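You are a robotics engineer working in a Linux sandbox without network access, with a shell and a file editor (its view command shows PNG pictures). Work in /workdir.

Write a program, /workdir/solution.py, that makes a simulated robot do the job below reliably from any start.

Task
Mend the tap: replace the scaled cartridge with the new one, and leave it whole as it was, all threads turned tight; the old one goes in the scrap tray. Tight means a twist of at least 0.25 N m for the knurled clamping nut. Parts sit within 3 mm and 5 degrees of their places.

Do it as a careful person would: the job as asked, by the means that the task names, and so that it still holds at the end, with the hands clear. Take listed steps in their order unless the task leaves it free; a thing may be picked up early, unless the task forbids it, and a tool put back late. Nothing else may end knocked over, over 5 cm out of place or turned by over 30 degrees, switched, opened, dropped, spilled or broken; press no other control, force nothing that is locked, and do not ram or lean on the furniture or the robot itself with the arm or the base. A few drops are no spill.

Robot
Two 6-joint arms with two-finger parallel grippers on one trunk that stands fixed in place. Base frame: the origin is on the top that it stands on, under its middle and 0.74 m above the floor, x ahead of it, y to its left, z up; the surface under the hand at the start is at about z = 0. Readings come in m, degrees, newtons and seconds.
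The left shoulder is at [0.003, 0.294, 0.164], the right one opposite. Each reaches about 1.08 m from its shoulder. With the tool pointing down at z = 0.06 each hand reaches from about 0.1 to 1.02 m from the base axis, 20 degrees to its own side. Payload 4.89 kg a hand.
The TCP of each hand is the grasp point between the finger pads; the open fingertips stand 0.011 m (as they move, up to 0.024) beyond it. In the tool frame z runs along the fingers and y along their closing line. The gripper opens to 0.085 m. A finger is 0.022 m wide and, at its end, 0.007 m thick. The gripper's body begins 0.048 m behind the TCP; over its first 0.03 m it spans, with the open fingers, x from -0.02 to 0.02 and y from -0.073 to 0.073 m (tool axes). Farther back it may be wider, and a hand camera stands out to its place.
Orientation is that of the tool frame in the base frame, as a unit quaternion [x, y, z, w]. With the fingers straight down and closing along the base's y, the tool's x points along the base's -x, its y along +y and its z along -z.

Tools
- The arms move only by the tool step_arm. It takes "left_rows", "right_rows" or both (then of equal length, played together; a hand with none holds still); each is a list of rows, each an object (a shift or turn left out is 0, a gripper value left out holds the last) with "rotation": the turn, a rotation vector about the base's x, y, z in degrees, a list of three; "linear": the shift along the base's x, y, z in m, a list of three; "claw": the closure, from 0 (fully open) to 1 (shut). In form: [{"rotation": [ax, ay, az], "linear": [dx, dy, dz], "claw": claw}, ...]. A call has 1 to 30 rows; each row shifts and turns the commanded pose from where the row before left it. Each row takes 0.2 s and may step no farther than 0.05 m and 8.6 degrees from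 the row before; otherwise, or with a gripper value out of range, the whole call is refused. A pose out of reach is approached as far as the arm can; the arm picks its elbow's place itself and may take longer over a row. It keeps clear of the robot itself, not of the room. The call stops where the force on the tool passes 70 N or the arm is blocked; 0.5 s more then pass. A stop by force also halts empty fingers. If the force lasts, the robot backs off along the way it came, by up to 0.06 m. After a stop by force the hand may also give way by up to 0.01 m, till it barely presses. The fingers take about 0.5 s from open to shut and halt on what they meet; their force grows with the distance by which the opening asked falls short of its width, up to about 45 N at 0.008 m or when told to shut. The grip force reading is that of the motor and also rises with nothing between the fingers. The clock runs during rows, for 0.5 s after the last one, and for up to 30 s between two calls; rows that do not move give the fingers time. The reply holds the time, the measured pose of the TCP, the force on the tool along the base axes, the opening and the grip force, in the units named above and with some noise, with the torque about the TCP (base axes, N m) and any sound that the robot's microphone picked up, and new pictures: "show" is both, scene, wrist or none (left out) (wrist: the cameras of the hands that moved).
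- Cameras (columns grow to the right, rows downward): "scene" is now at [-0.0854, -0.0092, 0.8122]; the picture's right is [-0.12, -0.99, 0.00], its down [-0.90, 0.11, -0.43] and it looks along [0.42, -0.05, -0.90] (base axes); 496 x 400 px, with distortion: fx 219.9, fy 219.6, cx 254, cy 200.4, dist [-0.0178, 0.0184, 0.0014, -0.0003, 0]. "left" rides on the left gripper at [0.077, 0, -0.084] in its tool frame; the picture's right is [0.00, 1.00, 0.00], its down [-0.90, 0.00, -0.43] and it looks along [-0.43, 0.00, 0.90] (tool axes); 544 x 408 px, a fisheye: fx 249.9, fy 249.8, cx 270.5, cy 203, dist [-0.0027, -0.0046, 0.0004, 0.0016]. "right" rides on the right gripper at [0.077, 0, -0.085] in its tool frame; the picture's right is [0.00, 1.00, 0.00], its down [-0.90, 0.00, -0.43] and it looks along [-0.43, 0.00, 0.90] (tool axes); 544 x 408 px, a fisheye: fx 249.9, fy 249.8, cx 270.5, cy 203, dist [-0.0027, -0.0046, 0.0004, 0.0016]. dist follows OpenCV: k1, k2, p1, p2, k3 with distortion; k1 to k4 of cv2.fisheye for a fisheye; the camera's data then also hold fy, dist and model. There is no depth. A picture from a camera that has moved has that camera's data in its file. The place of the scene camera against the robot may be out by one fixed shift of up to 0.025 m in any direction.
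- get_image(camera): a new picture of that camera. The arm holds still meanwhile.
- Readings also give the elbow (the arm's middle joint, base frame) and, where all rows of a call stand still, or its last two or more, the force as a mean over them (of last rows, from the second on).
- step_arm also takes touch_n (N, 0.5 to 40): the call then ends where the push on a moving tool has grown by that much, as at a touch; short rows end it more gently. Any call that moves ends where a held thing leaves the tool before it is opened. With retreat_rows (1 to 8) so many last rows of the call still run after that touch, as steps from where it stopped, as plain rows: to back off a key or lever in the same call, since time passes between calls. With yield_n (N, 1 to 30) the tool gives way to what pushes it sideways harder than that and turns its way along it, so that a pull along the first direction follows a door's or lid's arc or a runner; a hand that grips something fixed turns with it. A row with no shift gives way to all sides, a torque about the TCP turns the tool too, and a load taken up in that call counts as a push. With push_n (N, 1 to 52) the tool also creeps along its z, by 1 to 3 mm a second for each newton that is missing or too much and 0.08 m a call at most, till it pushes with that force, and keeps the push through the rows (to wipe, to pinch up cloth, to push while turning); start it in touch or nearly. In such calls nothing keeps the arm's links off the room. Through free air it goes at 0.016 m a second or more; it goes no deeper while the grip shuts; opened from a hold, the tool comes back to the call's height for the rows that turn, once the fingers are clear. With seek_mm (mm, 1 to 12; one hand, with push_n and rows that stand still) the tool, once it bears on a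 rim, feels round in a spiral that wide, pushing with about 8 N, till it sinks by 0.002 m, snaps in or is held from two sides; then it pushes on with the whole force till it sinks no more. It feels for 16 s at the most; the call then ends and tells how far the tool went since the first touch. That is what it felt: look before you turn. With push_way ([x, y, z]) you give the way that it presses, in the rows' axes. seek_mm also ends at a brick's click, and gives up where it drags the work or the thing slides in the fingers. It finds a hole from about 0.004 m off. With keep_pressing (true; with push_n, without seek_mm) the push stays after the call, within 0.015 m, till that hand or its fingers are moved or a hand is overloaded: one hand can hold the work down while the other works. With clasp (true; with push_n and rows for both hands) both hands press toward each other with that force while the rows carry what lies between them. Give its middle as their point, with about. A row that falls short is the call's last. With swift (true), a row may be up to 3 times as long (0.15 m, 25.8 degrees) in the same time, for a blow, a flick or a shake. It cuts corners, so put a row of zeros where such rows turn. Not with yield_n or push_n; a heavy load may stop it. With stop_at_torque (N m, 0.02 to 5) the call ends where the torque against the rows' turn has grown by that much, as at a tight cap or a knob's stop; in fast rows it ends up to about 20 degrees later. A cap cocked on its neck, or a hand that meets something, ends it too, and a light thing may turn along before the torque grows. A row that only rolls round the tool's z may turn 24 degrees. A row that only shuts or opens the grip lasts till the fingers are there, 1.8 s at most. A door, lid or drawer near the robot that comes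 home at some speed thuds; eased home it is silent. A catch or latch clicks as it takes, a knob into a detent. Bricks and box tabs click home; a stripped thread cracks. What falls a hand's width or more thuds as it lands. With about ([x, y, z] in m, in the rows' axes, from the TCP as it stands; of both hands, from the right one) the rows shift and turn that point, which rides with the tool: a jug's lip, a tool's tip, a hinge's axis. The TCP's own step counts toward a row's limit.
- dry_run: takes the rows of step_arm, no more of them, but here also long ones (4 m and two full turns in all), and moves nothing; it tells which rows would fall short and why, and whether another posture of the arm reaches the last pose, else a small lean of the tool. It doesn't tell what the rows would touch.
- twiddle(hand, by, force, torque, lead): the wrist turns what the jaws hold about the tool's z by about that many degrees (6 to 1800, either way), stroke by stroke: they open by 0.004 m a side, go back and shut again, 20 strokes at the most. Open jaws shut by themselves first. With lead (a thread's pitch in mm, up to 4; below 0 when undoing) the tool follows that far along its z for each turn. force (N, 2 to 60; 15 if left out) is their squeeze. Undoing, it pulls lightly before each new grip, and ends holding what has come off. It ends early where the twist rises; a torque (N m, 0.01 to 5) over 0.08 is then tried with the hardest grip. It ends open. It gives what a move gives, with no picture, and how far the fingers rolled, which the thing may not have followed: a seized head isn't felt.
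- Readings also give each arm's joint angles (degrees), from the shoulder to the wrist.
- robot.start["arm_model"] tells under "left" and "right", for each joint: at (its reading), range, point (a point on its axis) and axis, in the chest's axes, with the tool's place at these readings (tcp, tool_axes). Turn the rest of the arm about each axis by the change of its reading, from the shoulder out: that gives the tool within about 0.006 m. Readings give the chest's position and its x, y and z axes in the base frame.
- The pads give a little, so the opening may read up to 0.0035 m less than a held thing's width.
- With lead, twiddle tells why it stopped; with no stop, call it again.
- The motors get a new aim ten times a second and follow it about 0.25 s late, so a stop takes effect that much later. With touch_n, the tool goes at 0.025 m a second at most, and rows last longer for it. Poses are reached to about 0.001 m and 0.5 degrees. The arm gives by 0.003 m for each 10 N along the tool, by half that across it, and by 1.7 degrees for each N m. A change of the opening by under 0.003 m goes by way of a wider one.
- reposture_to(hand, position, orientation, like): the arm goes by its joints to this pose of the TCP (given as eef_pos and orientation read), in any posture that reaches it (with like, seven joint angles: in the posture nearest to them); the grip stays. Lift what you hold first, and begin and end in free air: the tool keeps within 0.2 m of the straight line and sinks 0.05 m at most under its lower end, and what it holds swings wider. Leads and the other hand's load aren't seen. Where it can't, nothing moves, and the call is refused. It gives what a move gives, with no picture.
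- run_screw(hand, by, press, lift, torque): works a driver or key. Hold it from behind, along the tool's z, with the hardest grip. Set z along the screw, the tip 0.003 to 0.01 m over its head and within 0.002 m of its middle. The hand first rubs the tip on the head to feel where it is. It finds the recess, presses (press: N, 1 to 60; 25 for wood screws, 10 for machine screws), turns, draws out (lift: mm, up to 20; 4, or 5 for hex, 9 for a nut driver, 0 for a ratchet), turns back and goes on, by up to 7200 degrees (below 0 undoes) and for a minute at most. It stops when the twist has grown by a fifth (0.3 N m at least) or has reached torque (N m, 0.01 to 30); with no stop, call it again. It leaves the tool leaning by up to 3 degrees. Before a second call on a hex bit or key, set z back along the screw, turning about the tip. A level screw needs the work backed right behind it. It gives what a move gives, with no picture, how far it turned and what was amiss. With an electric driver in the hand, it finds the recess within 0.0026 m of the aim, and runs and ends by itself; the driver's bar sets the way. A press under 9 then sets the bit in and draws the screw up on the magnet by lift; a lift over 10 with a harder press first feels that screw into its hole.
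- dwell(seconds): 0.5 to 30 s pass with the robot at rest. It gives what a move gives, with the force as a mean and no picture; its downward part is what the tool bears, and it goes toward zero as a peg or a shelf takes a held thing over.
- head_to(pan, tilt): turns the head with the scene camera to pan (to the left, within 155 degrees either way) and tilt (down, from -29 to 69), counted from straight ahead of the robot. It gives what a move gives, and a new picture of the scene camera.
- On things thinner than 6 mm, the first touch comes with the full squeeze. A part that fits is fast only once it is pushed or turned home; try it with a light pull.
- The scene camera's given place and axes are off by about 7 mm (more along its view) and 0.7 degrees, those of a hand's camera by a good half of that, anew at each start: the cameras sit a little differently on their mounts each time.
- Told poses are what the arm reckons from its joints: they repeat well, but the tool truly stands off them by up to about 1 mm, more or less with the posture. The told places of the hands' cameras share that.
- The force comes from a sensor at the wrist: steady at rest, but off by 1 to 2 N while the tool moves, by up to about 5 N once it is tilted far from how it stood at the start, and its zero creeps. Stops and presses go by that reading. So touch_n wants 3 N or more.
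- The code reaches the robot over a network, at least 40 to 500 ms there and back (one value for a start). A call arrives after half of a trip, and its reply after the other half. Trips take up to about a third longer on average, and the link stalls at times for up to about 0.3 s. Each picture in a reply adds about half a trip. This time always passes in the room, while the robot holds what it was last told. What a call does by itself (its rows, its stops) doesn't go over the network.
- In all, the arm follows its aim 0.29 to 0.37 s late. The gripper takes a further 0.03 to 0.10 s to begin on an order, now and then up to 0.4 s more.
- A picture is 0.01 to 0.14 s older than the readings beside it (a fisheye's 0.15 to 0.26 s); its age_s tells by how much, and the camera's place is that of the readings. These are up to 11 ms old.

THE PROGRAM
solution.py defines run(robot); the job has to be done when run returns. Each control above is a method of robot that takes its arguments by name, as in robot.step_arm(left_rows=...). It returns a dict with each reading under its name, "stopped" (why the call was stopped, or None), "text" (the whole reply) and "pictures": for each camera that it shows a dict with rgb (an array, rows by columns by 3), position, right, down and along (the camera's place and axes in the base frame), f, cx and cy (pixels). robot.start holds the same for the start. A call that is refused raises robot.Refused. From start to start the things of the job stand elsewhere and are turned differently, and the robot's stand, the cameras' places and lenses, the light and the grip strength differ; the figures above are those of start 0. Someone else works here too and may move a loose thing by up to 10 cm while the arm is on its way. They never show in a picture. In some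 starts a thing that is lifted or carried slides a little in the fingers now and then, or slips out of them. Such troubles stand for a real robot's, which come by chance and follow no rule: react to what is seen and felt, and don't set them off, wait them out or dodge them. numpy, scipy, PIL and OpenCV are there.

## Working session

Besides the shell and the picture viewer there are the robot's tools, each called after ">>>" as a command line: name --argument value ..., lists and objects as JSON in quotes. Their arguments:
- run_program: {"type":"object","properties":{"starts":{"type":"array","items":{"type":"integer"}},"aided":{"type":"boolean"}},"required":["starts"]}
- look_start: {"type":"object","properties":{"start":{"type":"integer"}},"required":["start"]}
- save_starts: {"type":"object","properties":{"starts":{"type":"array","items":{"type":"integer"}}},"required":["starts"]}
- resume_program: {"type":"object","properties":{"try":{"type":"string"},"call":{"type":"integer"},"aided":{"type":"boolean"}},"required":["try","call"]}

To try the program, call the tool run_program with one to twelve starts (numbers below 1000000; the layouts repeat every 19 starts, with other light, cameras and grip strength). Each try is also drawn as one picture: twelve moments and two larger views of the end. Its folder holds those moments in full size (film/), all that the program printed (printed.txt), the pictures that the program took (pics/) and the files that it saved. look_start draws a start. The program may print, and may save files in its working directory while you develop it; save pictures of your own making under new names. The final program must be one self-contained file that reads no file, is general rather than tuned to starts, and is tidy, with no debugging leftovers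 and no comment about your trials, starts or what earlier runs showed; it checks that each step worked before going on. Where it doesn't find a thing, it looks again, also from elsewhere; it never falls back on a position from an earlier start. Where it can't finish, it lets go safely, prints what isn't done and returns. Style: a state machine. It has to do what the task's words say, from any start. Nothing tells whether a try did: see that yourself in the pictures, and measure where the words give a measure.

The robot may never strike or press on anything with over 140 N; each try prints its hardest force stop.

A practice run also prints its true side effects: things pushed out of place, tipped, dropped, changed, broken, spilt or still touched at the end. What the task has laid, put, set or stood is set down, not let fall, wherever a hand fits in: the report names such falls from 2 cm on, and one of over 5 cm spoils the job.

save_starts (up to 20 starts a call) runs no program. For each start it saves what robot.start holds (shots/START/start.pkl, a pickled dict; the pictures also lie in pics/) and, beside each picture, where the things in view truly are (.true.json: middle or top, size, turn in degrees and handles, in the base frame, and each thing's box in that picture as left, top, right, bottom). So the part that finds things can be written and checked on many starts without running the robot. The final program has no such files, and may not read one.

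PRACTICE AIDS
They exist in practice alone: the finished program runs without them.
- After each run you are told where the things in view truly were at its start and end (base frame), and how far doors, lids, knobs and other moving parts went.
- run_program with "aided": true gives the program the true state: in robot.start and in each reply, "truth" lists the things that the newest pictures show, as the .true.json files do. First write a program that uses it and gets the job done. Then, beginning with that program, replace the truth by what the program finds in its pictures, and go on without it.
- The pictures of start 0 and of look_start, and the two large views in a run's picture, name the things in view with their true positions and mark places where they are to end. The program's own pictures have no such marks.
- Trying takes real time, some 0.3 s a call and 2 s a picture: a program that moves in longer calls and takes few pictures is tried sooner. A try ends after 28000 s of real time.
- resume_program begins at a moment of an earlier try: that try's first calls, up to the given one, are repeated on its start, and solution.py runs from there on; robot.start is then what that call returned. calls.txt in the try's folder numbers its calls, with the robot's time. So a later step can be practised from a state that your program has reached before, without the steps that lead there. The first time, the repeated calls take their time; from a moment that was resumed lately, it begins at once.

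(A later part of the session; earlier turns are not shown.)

View /workdir/all_scene.png

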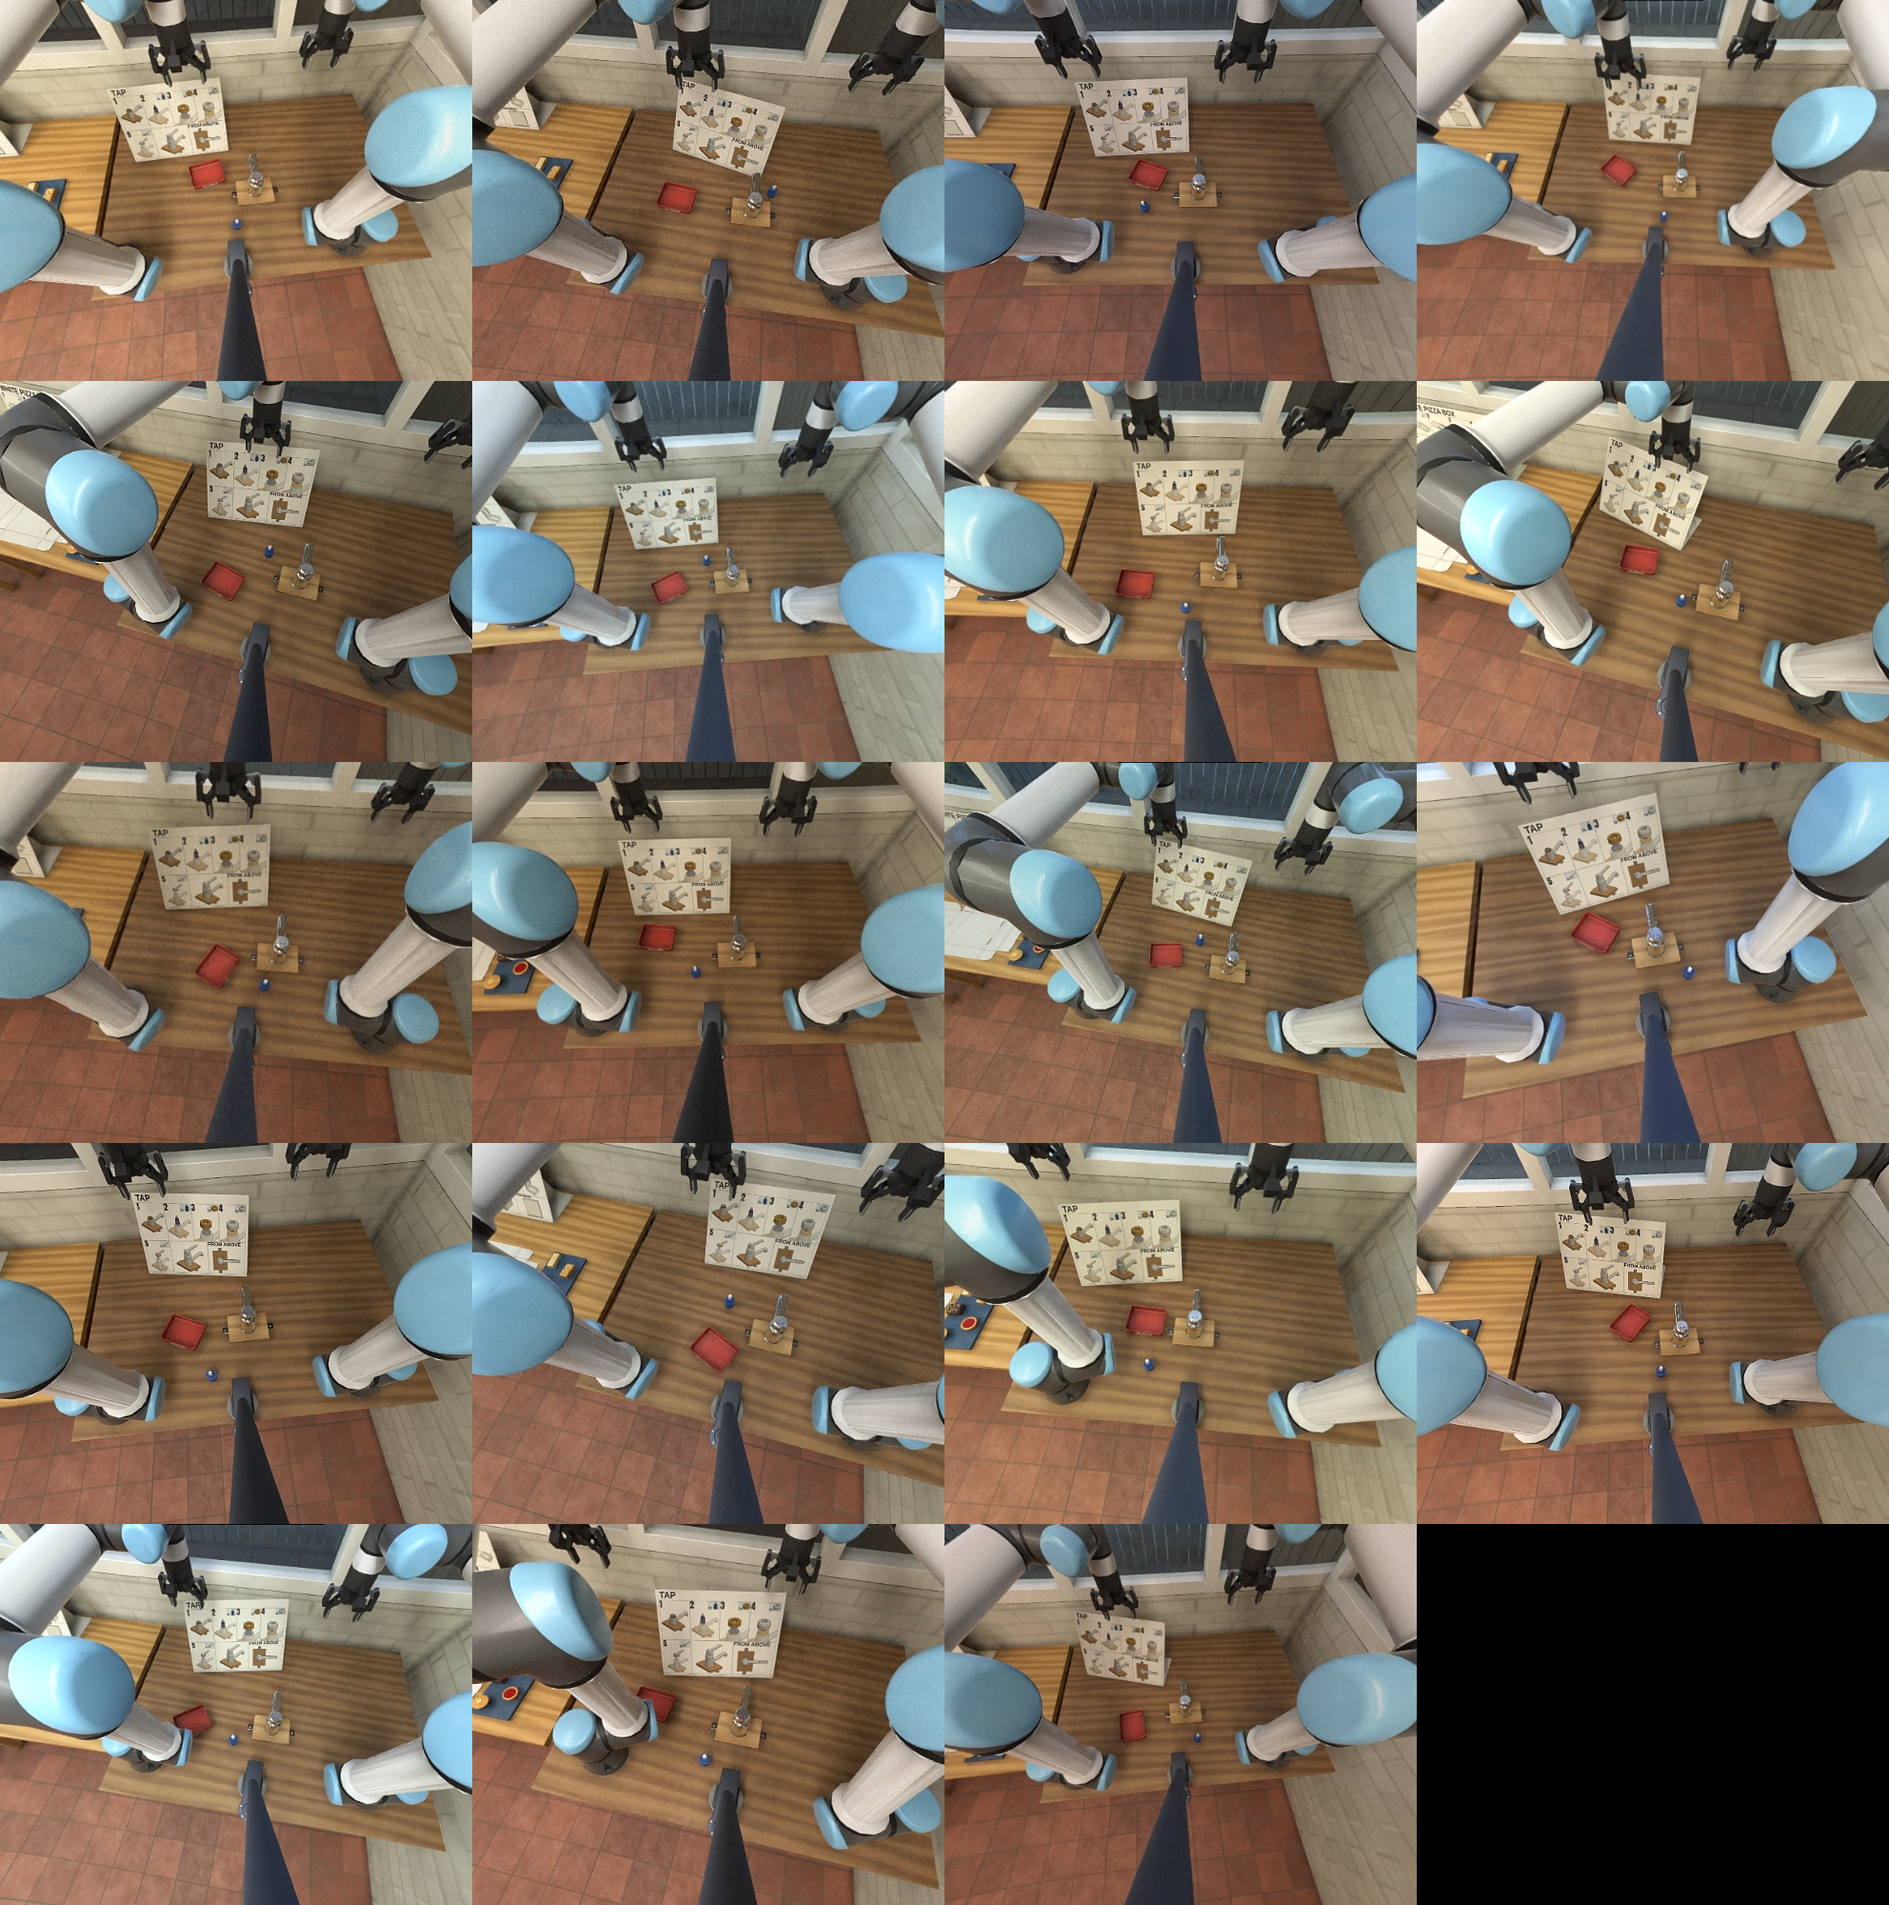

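```bash
mkdir -p /workdir/dev; cd /workdir; cat > dev/lib0.py <<'EOF'
import numpy as np, cv2, pickle
from scipy.spatial.transform import Rotation as Rot
DOWN = Rot.from_quat([0, 1, 0, 0])
CAM = np.array([0.077, 0, -0.085])
def down(yaw=0., tilt=0.):
    # tilt>0: fingers swing toward the hand's forward direction
    return Rot.from_euler('z', yaw, degrees=True) * Rot.from_euler('y', -tilt, degrees=True) * DOWN
class Arm:
    def __init__(s, robot, hand):
        s.r, s.h = robot, hand
        s.up(robot.start)
    def up(s, d):
        s.d = d; h = s.h
        s.p = np.array(d[h+'_eef_pos']); s.R = Rot.from_quat(d[h+'_orientation'])
        s.f = np.array(d[h+'_contact_force']); s.m = np.array(d[h+'_moment']); s.w = d[h+'_gripper_width']
        s.q = d[h+'_joint angles']
        return d
    def say(s, tag=''):
        e = (s.R*DOWN.inv()).as_euler('ZYX', degrees=True).round(2)
        extra = [l for l in s.d['text'].split('\n') if not l.startswith(('left_','right_','chest','head','t:','truth'))]
        print(tag, 't', s.d['t'], 'p', s.p, 'ypr', e, 'f', s.f, 'm', s.m, 'w', s.w, 'g', s.d[s.h+'_grasp_force'], 'stop', s.d['stopped'], extra)
    def rows(s, rows, **kw):
        return s.up(s.r.step_arm(**{s.h+'_rows': rows}, **kw))
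    def go(s, p=None, R=None, claw=None, step=0.04, turn=8., **kw):
        p = s.p if p is None else np.array(p, float); R = s.R if R is None else R
        dp = p - s.p; dr = (R*s.R.inv()).as_rotvec(degrees=True)
        n = int(max(1, np.ceil(np.linalg.norm(dp)/step), np.ceil(np.linalg.norm(dr)/turn)))
        row = {'linear': (dp/n).tolist(), 'rotation': (dr/n).tolist()}
        if claw is not None: row['claw'] = claw
        while n > 0:
            d = s.rows([row]*min(n, 30), **kw); n -= 30
            if d['stopped']: break
        return d
    def grip(s, width):
        return s.rows([{'claw': float(np.clip(1-width/0.085, 0, 1))}])
    def look(s, target, dist, yaw, pitch):
        # pitch: angle of the view from straight down
        R = down(yaw, pitch-25.4)
        a = R.apply([-0.429, 0, 0.903])
        return s.go(np.array(target)-a*dist-R.apply(CAM), R)
    def pic(s, name=None):
        d = s.r.get_image(camera=s.h)
        p = d['pictures'][s.h]
        if name: pickle.dump(dict(p, tcp=s.p, quat=s.R.as_quat(), w=s.w, truth=d.get('truth')), open(name+'.pkl', 'wb'))
        return p
def truth(d):
    t = d.get('truth')
    return t
EOF
cat > dev/e1.py <<'EOF'
def run(robot):
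    print(robot.start.get('truth'))
    L = Arm(robot, 'left'); A = Arm(robot, 'right')
    for i,(y,z) in enumerate([(0.31,0.19),(0.10,0.19),(0.10,0.08),(0.31,0.08)]):
        L.look([0.505+z*0.55,y,z],0.17,0,45); L.say('leaf'); L.pic(f'leaf{i}')
    L.go([0.35,0.4,0.35],down())
    T=np.array([0.285,-0.1,0.11])
    A.look(T,0.2,0,0); A.say(); A.pic('tap0'); print(A.q)
    print(A.d['text'])
    A.look(T,0.2,90,25.4); A.say(); A.pic('tap1'); print(A.q)
    A.look(T+[0.02,0,0],0.17,90,70); A.say(); A.pic('tap2'); print(A.q)
    A.go([0.2,-0.05,0.25],down(90))
    A.go([0.151,-0.012,0.10],down(90)); A.say(); A.pic('new0'); print(A.q)
    A.go([0.151,-0.012,0.10],down(180)); A.say(); A.pic('new1'); print(A.q)
    A.go([0.2,-0.05,0.25])
    print(robot.get_image(camera='right').keys())
EOF
cat dev/lib0.py dev/e1.py > solution.py
```

```text
(no output)
```

>>> run_program --starts '[0]' --aided true

```text
start 0: the program ran to its end; ended at 36 s after 22 calls; force stops 0; side effects: none; picture: runs/002_start0/film.png
truly, at the start (base frame, m): new cartridge middle [0.151, -0.012, 0.035], turned -72.0 degrees; chrome tap cover middle [0.285, -0.1, 0.094], turned -90.0 degrees; spare tap lever middle [0.322, -0.1, 0.13], turned -90.0 degrees; scrap tray top [0.389, 0.093, 0.004], turned -80.0 degrees; tap leaflet middle [0.6, 0.203, 0.133], turned -88.0 degrees; scrap tray middle [0.389, 0.093, 0.014], turned -80.0 degrees
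truly, at the end (base frame, m): new cartridge middle [0.151, -0.012, 0.035], turned -72.0 degrees; chrome tap cover middle [0.285, -0.1, 0.094], turned -90.0 degrees; spare tap lever middle [0.322, -0.1, 0.13], turned -90.0 degrees; scrap tray top [0.389, 0.093, 0.004], turned -80.0 degrees; scrap tray middle [0.389, 0.093, 0.014], turned -80.0 degrees; tap leaflet middle [0.6, 0.203, 0.133], turned -88.0 degrees
0.0, -150.0]"]
leaf t 7.6 p [0.5296 0.1    0.1458] ypr [ -0.12 -19.81   0.02] f [-0.2 -0.2  1. ] m [ 0.03 -0.01  0.03] w 0.085 g 0.0 stop None ["left joints allow a turn about the tool's z of: [190.0, -150.0]"]
leaf t 10.4 p [0.5299 0.311  0.1459] ypr [  0.32 -19.45  -0.52] f [ 0.2 -0.1  0.5] m [ 0.01 -0.02  0.01] w 0.085 g 0.0 stop None ["left joints allow a turn about the tool's z of: [170.0, -170.0]"]
 t 16.9 p [ 0.3182 -0.099   0.2005] ypr [ 0.22 25.29 -0.07] f [0.  0.8 0.6] m [-0.1   0.01  0.1 ] w 0.085 g 0.0 stop None ["right joints allow a turn about the tool's z of: [150.0, -190.0]"]
[25.6, 0.5, 0.0, 109.0, 86.3, 79.5, 23.2]
t: 16.9
left_eef_pos: [0.3495, 0.3991, 0.3495]
left_orientation: [0.002, 1.0, 0.004, -0.001]
left_contact_force: [-0.3, -0.1, -0.2]
left_moment: [0.01, -0.06, 0.02]
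left_gripper_width: 0.085
left_grasp_force: 0.1
left_joint angles: [-23.0, -32.4, 0.0, 112.3, 80.0, 90.4, -23.1]
left_elbow: [-0.1473, 0.3249, 0.523]
right_eef_pos: [0.3182, -0.099, 0.2005]
right_orientation: [-0.002, 0.976, -0.001, -0.219]
right_contact_force: [0.0, 0.8, 0.6]
right_moment: [-0.1, 0.01, 0.1]
right_gripper_width: 0.085
right_grasp_force: 0.0
right_joint angles: [25.6, 0.5, 0.0, 109.0, 86.3, 79.5, 23.2]
right_elbow: [0.0599, -0.4119, 0.5888]
right joints allow a turn about the tool's z of: [150.0, -190.0]
chest position: [0.0001, 0.0001, 0.1639]
chest axes: [[1.0, 0.0, 0.0], [0.0, 1.0, 0.0], [0.0, 0.0, 1.0]]
head pan, tilt: [-7.0, 64.7]
 t 20.9 p [ 0.2848 -0.1095  0.2054] ypr [ 8.992e+01  2.400e-01 -8.000e-02] f [0.2 0.1 0.1] m [-0.01  0.03  0.  ] w 0.085 g 0.0 stop None ["right joints allow a turn about the tool's z of: [230.0, -110.0]"]
[33.8, -15.2, 0.0, 124.0, 108.8, 90.2, -56.2]
 t 23.7 p [ 0.3054 -0.1446  0.1617] ypr [ 89.99 -44.79   0.44] f [-1.4 -0.5 -0.2] m [ 0.04 -0.12 -0.14] w 0.085 g 0.0 stop None ["right joints allow a turn about the tool's z of: [270.0, -70.0]"]
[-7.0, -29.9, 0.0, 148.2, 110.9, 45.7, -100.2]
 t 28.7 p [ 0.1506 -0.012   0.0995] ypr [89.84  0.24  0.24] f [ 0.3 -0.3  0.3] m [0.03 0.04 0.  ] w 0.085 g 0.1 stop None ["right joints allow a turn about the tool's z of: [200.0, -140.0]"]
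[58.7, -1.0, 0.0, 130.0, 128.7, 89.9, -31.1]
 t 32.7 p [ 0.1508 -0.0122  0.0994] ypr [179.77   0.     0.34] f [-0.1  0.1  0.1] m [-0.01 -0.02  0.  ] w 0.085 g 0.1 stop None ["right joints allow a turn about the tool's z of: [290.0, -50.0]"]
[58.9, -0.9, 0.0, 130.0, 128.7, 90.2, -120.9]
dict_keys(['stopped', 'text', 'taken', 'truth', 'pictures'])
```

```bash
cd /workdir; ls runs/002_start0 runs/002_start0/pics; head -c 1200 runs/002_start0/printed.txt; echo; head -5 runs/002_start0/calls.txt | cut -c1-300; cat > dev/mont.py <<'EOF'
import sys,pickle,numpy as np,cv2
from PIL import Image
# usage: mont.py out cols scale [crop=x0,y0,x1,y1] [rot] files
out,cols,sc=sys.argv[1],int(sys.argv[2]),float(sys.argv[3]); a=sys.argv[4:]
crop=None;rot=False
if a[0].startswith('crop='): crop=[int(v) for v in a[0][5:].split(',')]; a=a[1:]
if a[0]=='rot': rot=True; a=a[1:]
ims=[]
for f in a:
    im=pickle.load(open(f,'rb'))['rgb'] if f.endswith('pkl') else np.array(Image.open(f).convert('RGB'))
    if crop: im=im[crop[1]:crop[3],crop[0]:crop[2]]
    if rot: im=im[::-1,::-1]
    ims.append(cv2.resize(np.ascontiguousarray(im),None,fx=sc,fy=sc,interpolation=cv2.INTER_CUBIC if sc>1 else cv2.INTER_AREA))
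while len(ims)%cols: ims.append(ims[0]*0)
Image.fromarray(np.vstack([np.hstack(ims[i:i+cols]) for i in range(0,len(ims),cols)])).save(out)
EOF
R=runs/002_start0; python3 dev/mont.py v1.png 2 1.3 rot $R/leaf0.pkl $R/leaf1.pkl $R/leaf3.pkl $R/leaf2.pkl; python3 dev/mont.py v2.png 3 1.6 crop=100,20,440,340 $R/tap?.pkl $R/new?.pkl
```

```text
runs/002_start0:
calls.txt
film
film.png
leaf0.pkl
leaf1.pkl
leaf2.pkl
leaf3.pkl
new0.pkl
new1.pkl
pics
printed.txt
solution.py
tap0.pkl
tap1.pkl
tap2.pkl

runs/002_start0/pics:
000_left.json
000_left.png
000_right.json
000_right.png
000_scene.json
000_scene.png
002_left.json
002_left.png
005_left.json
005_left.png
007_left.json
007_left.png
010_left.json
010_left.png
014_right.json
014_right.png
016_right.json
016_right.png
019_right.json
019_right.png
023_right.json
023_right.png
025_right.json
025_right.png
028_right.json
028_right.png
[{'name': 'new cartridge', 'centre': [0.151, -0.012, 0.035], 'size': [0.041, 0.035, 0.07], 'yaw': -72.0, 'tilt': 0, 'foot_top_z': [0.0, 0.07]}, {'name': 'chrome tap cover', 'centre': [0.285, -0.1, 0.094], 'size': [0.056, 0.056, 0.028], 'yaw': -90.0, 'tilt': 0, 'foot_top_z': [0.08, 0.109]}, {'name': 'spare tap lever', 'centre': [0.322, -0.1, 0.13], 'size': [0.046, 0.12, 0.04], 'yaw': -90.0, 'tilt': 0, 'foot_top_z': [0.11, 0.151]}, {'name': 'scrap tray', 'top': [0.389, 0.093, 0.004], 'size': [0.128, 0.098], 'yaw': -80.0}, {'name': 'tap leaflet', 'centre': [0.6, 0.203, 0.133], 'size': [0.42, 0.193, 0.265], 'yaw': -88.0, 'tilt': 0, 'foot_top_z': [0.0, 0.265]}, {'name': 'scrap tray', 'centre': [0.389, 0.093, 0.014], 'size': [0.14, 0.11, 0.028], 'yaw': -80.0, 'tilt': 0, 'foot_top_z': [0.0, 0.028]}]
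leaf t 2.4 p [0.5905 0.3105 0.2551] ypr [ -0.1  -19.58  -0.1 ] f [-0.2 -0.1  0.4] m [ 0.01 -0.04  0.02] w 0.085 g 0.1 stop None ["left joints allow a turn about the tool's z of: [170.0, -170.0]"]
leaf t 5.2 p [0.5904 0.0995 0.2564] ypr [ -0.04 -19.58   0.24] f [0.5 0.4 0.7] m [-0.07  0.07 -0.01] w 0.085 g 0.0 stop None ["left joints allow a turn about the tool's z of: [190.0, -150.0]"]
leaf t 
1 2.4 s step_arm
2 2.8 s get_image
3 5.2 s step_arm
4 5.7 s get_image
5 7.6 s step_arm
```

View /workdir/v1.png

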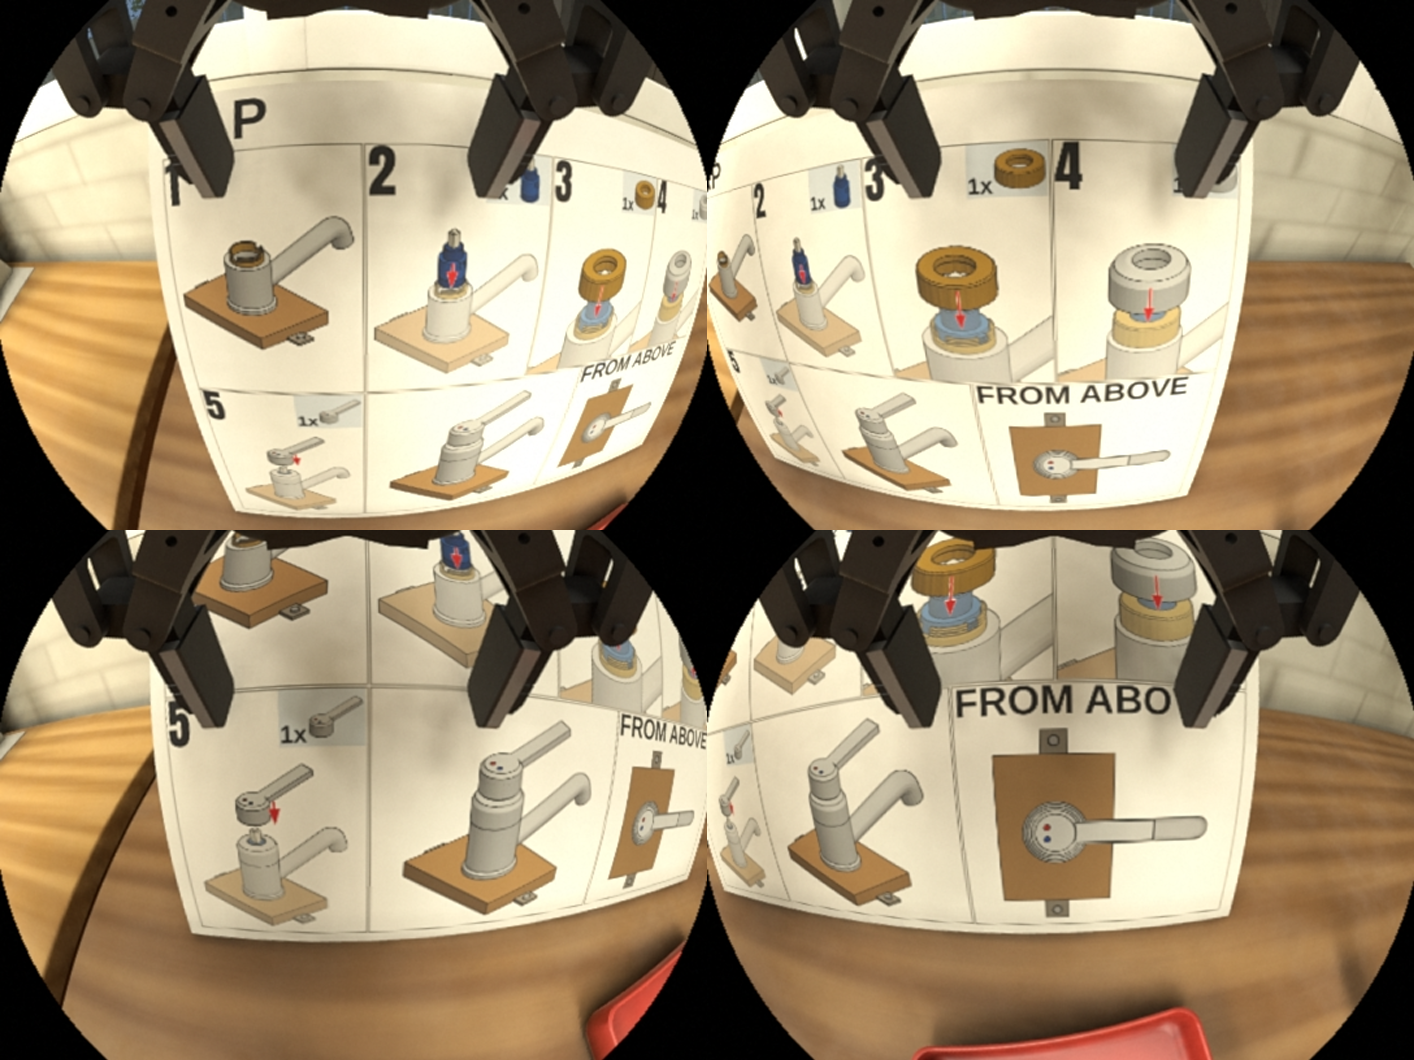

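View /workdir/v2.png

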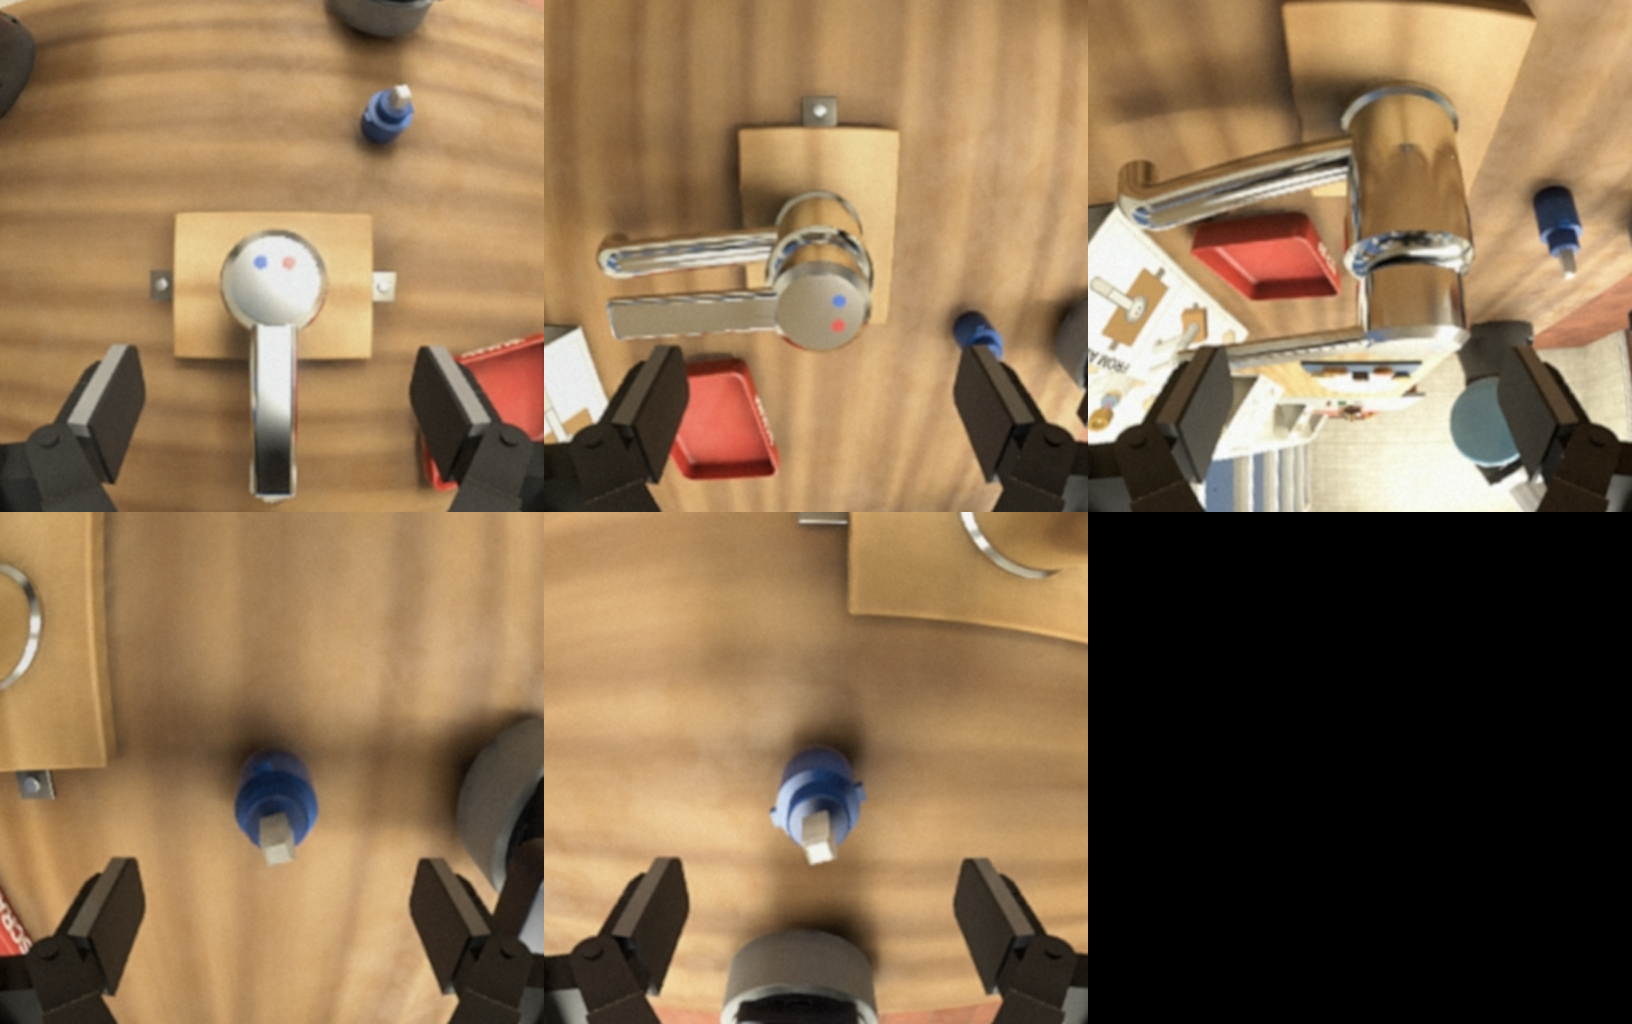

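```bash
cd /workdir; sed -i "s/'t:','truth'))\]/'t:','truth','left joints','right joints'))]/" dev/lib0.py; sed -i '1a np.set_printoptions(suppress=True, precision=4)' dev/lib0.py
cat > dev/e2.py <<'EOF'
def run(robot):
    A = Arm(robot, 'right'); L = Arm(robot, 'left')
    L.go([0.35,0.5,0.4],down())
    X,Y=0.285,-0.1
    A.go([X,Y,0.2],down(0)); A.say()
    A.go([X,Y,0.135],down(0),step=0.02); A.say(); A.pic('a0')
    A.grip(0); A.say('grip'); A.pic('a1')
    for i in range(10):
        A.rows([{'linear':[0,0,0.002]},{},{}]); A.say('pull')
        if abs(A.f[2])>40: return
    A.go([X,Y,0.2],down(0),step=0.02); A.say(); A.pic('a2')
    A.go([X+0.05,Y-0.2,0.2]); A.go([X+0.05,Y-0.2,0.04]); A.say()
    A.go([X+0.05,Y-0.2,0.015],step=0.002,touch_n=4); A.say('set'); A.pic('a3')
    A.grip(0.085); A.say(); A.pic('a4')
    A.go(A.p+[0,0,0.18]); 
    A.go([X,Y,0.17],down(0)); A.pic('a5')
    A.look([X,Y,0.1],0.15,90,60); A.pic('a6')
    A.go([X,Y,0.17],down(0))
EOF
cat dev/lib0.py dev/e2.py > solution.py
```

```text
(no output)
```

>>> run_program --starts '[0]' --aided true

```text
start 0: the program ran to its end; ended at 53 s after 30 calls; force stops 0; side effects: none; picture: runs/003_start0/film.png
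truly, at the start (base frame, m): new cartridge middle [0.151, -0.012, 0.035], turned -72.0 degrees; chrome tap cover middle [0.285, -0.1, 0.094], turned -90.0 degrees; spare tap lever middle [0.322, -0.1, 0.13], turned -90.0 degrees; scrap tray top [0.389, 0.093, 0.004], turned -80.0 degrees; tap leaflet middle [0.6, 0.203, 0.133], turned -88.0 degrees; scrap tray middle [0.389, 0.093, 0.014], turned -80.0 degrees
truly, at the end (base frame, m): new cartridge middle [0.151, -0.012, 0.035], turned -72.0 degrees; chrome tap cover middle [0.285, -0.1, 0.094], turned -90.0 degrees; spare tap lever middle [0.036, -0.079, 0.02], turned 95.0 degrees; scaled cartridge middle [0.285, -0.1, 0.093], turned -90.0 degrees; scrap tray top [0.389, 0.093, 0.004], turned -80.0 degrees; scrap tray middle [0.389, 0.093, 0.014], turned -80.0 degrees; tap leaflet middle [0.6, 0.203, 0.133], turned -88.0 degrees; flapjack middle [0.36, 0.735, 0.022], turned -4.0 degrees
1 stop None []
grip t 10.6 p [ 0.2857 -0.1001  0.1352] ypr [0.   0.11 0.23] f [-0.9 -0.6  1. ] m [ 0.07 -0.11  0.  ] w 0.0456 g 43.2 stop None []
pull t 12.8 p [ 0.2857 -0.1001  0.1352] ypr [0.   0.11 0.23] f [-0.2  0.1 -2.4] m [ 0.03 -0.1   0.01] w 0.0456 g 43.9 stop None []
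pull t 14.4 p [ 0.286  -0.0998  0.1385] ypr [0.   0.11 0.34] f [-0.6 -0.2 -1.8] m [ 0.05 -0.07 -0.01] w 0.0456 g 43.2 stop None ['heard: pop']
pull t 16.0 p [ 0.2857 -0.0999  0.1409] ypr [0.   0.11 0.23] f [-0.6 -0.6 -1.2] m [ 0.08 -0.06  0.01] w 0.0456 g 44.2 stop None []
pull t 17.6 p [ 0.2857 -0.1001  0.1423] ypr [0.   0.11 0.23] f [-0.6  0.4 -1.1] m [-0.05 -0.07  0.  ] w 0.0456 g 44.0 stop None []
pull t 19.2 p [ 0.2858 -0.1002  0.1445] ypr [0.   0.11 0.34] f [-0.6 -0.3 -1.2] m [ 0.03 -0.06 -0.01] w 0.0456 g 43.9 stop None []
pull t 20.8 p [ 0.2855 -0.1002  0.1461] ypr [0.   0.11 0.23] f [-0.4  0.  -1.9] m [ 0.01 -0.03 -0.02] w 0.0456 g 44.1 stop None []
pull t 22.4 p [ 0.2855 -0.1001  0.149 ] ypr [0.   0.11 0.23] f [ 0.1 -0.3 -1.3] m [0.05 0.04 0.  ] w 0.0456 g 43.5 stop None []
pull t 23.9 p [ 0.2855 -0.1002  0.1501] ypr [0.   0.11 0.23] f [-0.1 -0.3 -0.9] m [ 0.05  0.   -0.01] w 0.0456 g 43.7 stop None []
pull t 25.7 p [ 0.2854 -0.1002  0.1524] ypr [0.   0.11 0.23] f [-0.1 -0.6 -1.6] m [ 0.08  0.01 -0.01] w 0.0456 g 43.5 stop None []
pull t 27.3 p [ 0.2855 -0.1     0.1546] ypr [0.   0.11 0.23] f [-0.3 -0.8 -1.9] m [ 0.12 -0.02  0.  ] w 0.0456 g 43.6 stop None []
 t 29.9 p [ 0.2848 -0.0992  0.1998] ypr [ 0.    0.   -0.23] f [-0.1  0.1  0. ] m [ 0.   -0.01  0.01] w 0.0 g 32.2 stop stopped in row 3 (right hand): the held thing left the tool; the commanded pose is now the measured one ['stopped in row 3 (right hand): the held thing left the tool; the commanded pose is now the measured one']
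 t 34.5 p [ 0.3349 -0.3003  0.04  ] ypr [-0.    0.11 -0.23] f [ 0.3 -0.7  0.9] m [0.12 0.05 0.01] w 0.0 g 32.7 stop None []
set t 37.6 p [ 0.3351 -0.3004  0.0238] ypr [ 0.    0.   -0.23] f [-0.5  0.   0.9] m [ 0.03 -0.08  0.01] w 0.0 g 31.9 stop stopped in row 10 (right hand): the force on the tool changed by as much as was asked; the commanded pose now lies on the row's line, as far along as the tool got ["stopped in row 10 (right hand): the force on the tool changed by as much as was asked; the commanded pose now lies on the row's line, as far along as the tool got"]
 t 40.1 p [ 0.3353 -0.2996  0.0242] ypr [ 0.    0.   -0.23] f [-0.3 -0.7 -0.2] m [ 0.09 -0.04  0.  ] w 0.085 g 0.1 stop None []
```

```bash
cd /workdir; R=runs/003_start0; head -3 $R/printed.txt; ls $R/film; python3 dev/mont.py v2.png 3 1.5 crop=100,60,440,380 $R/a0.pkl $R/a1.pkl $R/a2.pkl $R/a5.pkl $R/a6.pkl
```

```text
 t 6.0 p [ 0.2851 -0.0995  0.2005] ypr [ 0.   -0.11 -0.23] f [ 0.1 -0.7  0.9] m [0.1  0.03 0.  ] w 0.085 g 0.2 stop None []
 t 7.8 p [ 0.2856 -0.0992  0.1349] ypr [0.   0.23 0.34] f [-0.7  0.   0.9] m [ 0.01 -0.1   0.02] w 0.085 g 0.1 stop None []
grip t 10.6 p [ 0.2857 -0.1001  0.1352] ypr [0.   0.11 0.23] f [-0.9 -0.6  1. ] m [ 0.07 -0.11  0.  ] w 0.0456 g 43.2 stop None []
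00_0s.png
01_6s.png
02_13s.png
03_13s.png
04_19s.png
05_26s.png
06_33s.png
07_38s.png
08_45s.png
09_45s.png
10_53s.png
11_53s.png
```

View /workdir/v2.png

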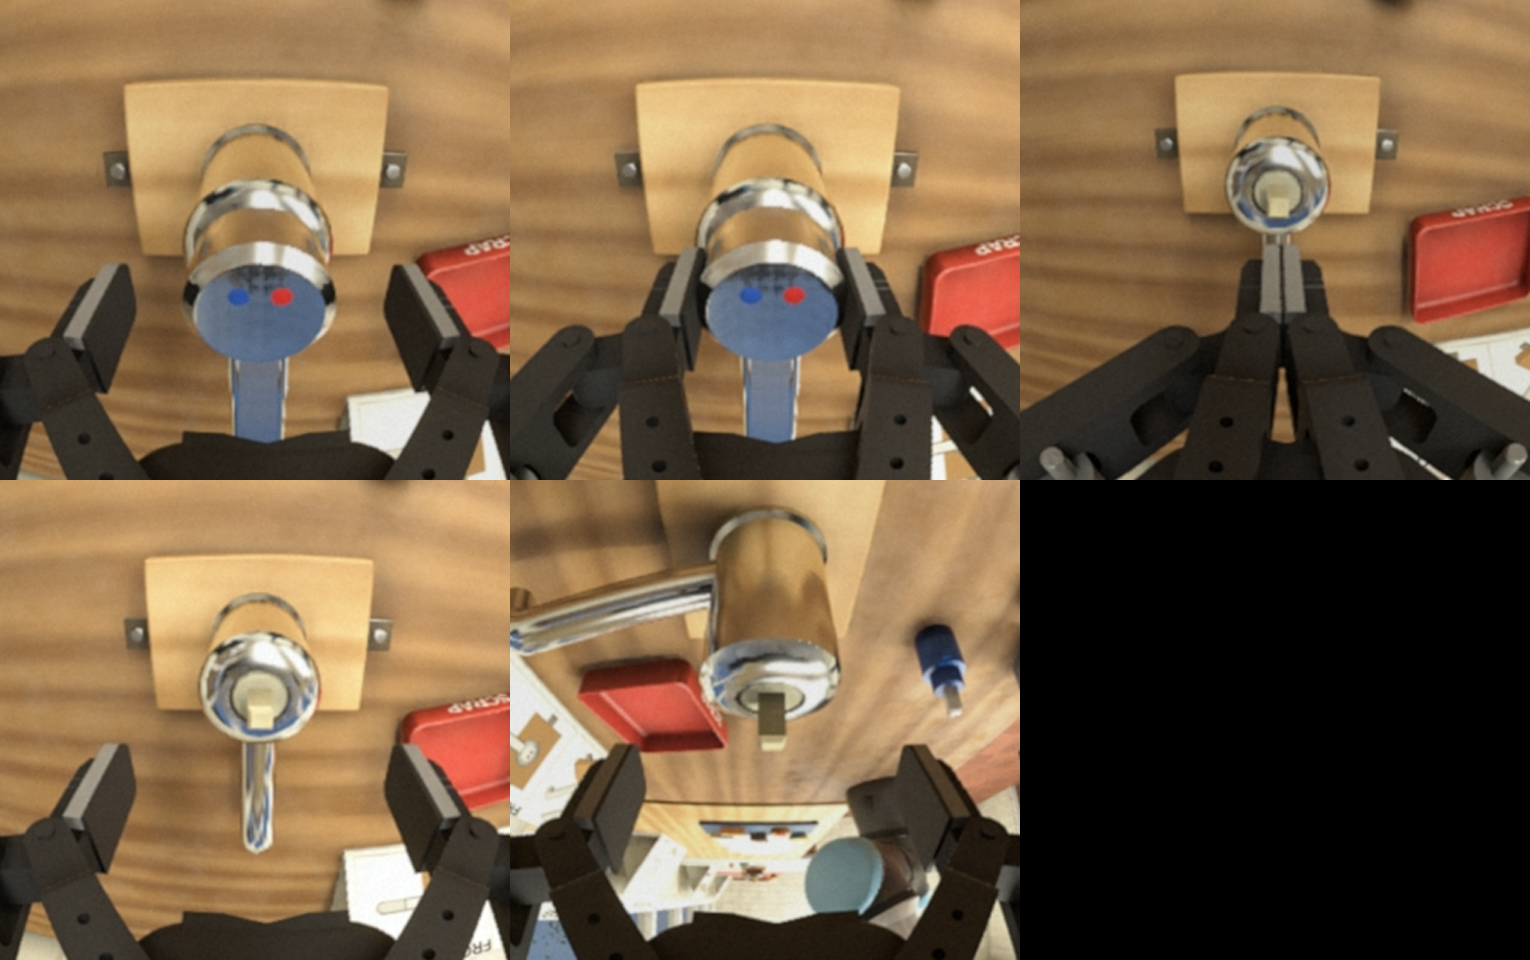

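View /workdir/runs/003_start0/film.png

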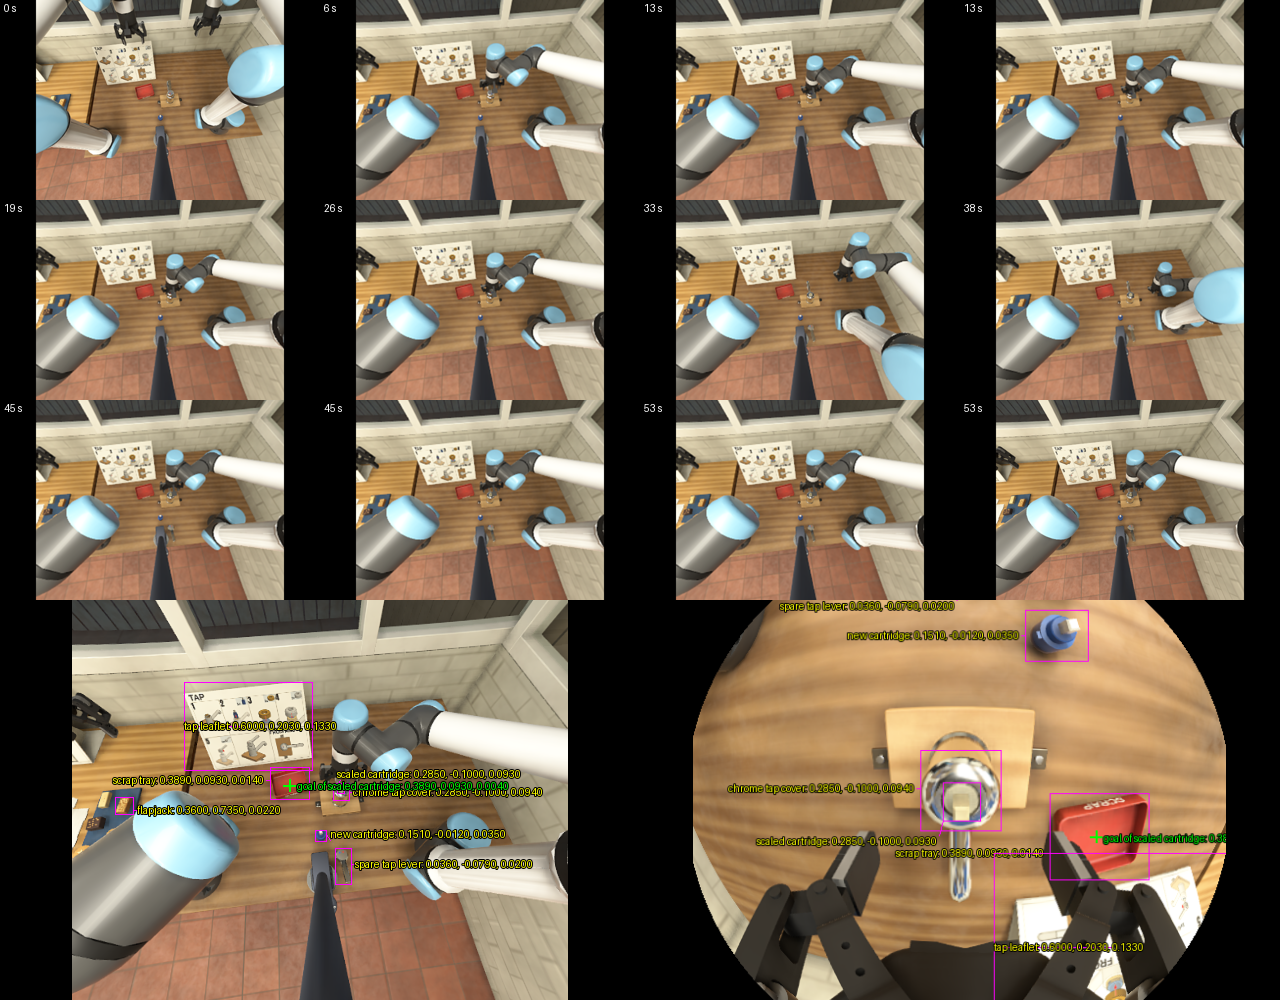

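```bash
cd /workdir; cat >> dev/lib0.py <<'EOF'
def thing(d, name):
    for o in d.get('truth') or []:
        if name in o['name'] and 'centre' in o: return o
def tell(A, *names, pic=None):
    d = A.r.get_image(camera=A.h)
    if pic: pickle.dump(dict(d['pictures'][A.h], tcp=A.p, quat=A.R.as_quat(), w=A.w, truth=d.get('truth')), open(pic+'.pkl', 'wb'))
    for n in names:
        o = thing(d, n)
        print('   ', n, o and (o['centre'], o['size'], o['yaw'], o['tilt'], o['foot_top_z']))
    return d
EOF
sed -i "s/'stop', s.d\['stopped'\], extra)/[x[:150] for x in extra] or '')/" dev/lib0.py
cat > dev/e2.py <<'EOF'
def run(robot):
    A = Arm(robot, 'right'); L = Arm(robot, 'left')
    L.go([0.35,0.5,0.4],down())
    X,Y,_=thing(robot.start,'cover')['centre']
    A.go([X,Y,0.2],down(0))
    A.go([X,Y,0.135],down(0),step=0.02)
    A.grip(0); A.say('grip')
    for i in range(4):
        d=A.rows([{'linear':[0,0,0.004]}]*2); A.say('pull')
        if d['stopped']: return
    tell(A,'lever',pic='a0')
    d=A.go([X,Y,0.22],down(0),step=0.02); A.say()
    if d['stopped']: return
    d=A.go([X+0.05,Y-0.2,0.2]); A.say()
    tell(A,'lever',pic='a1')
EOF
cat dev/lib0.py dev/e2.py > solution.py
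```

```text
(no output)
```

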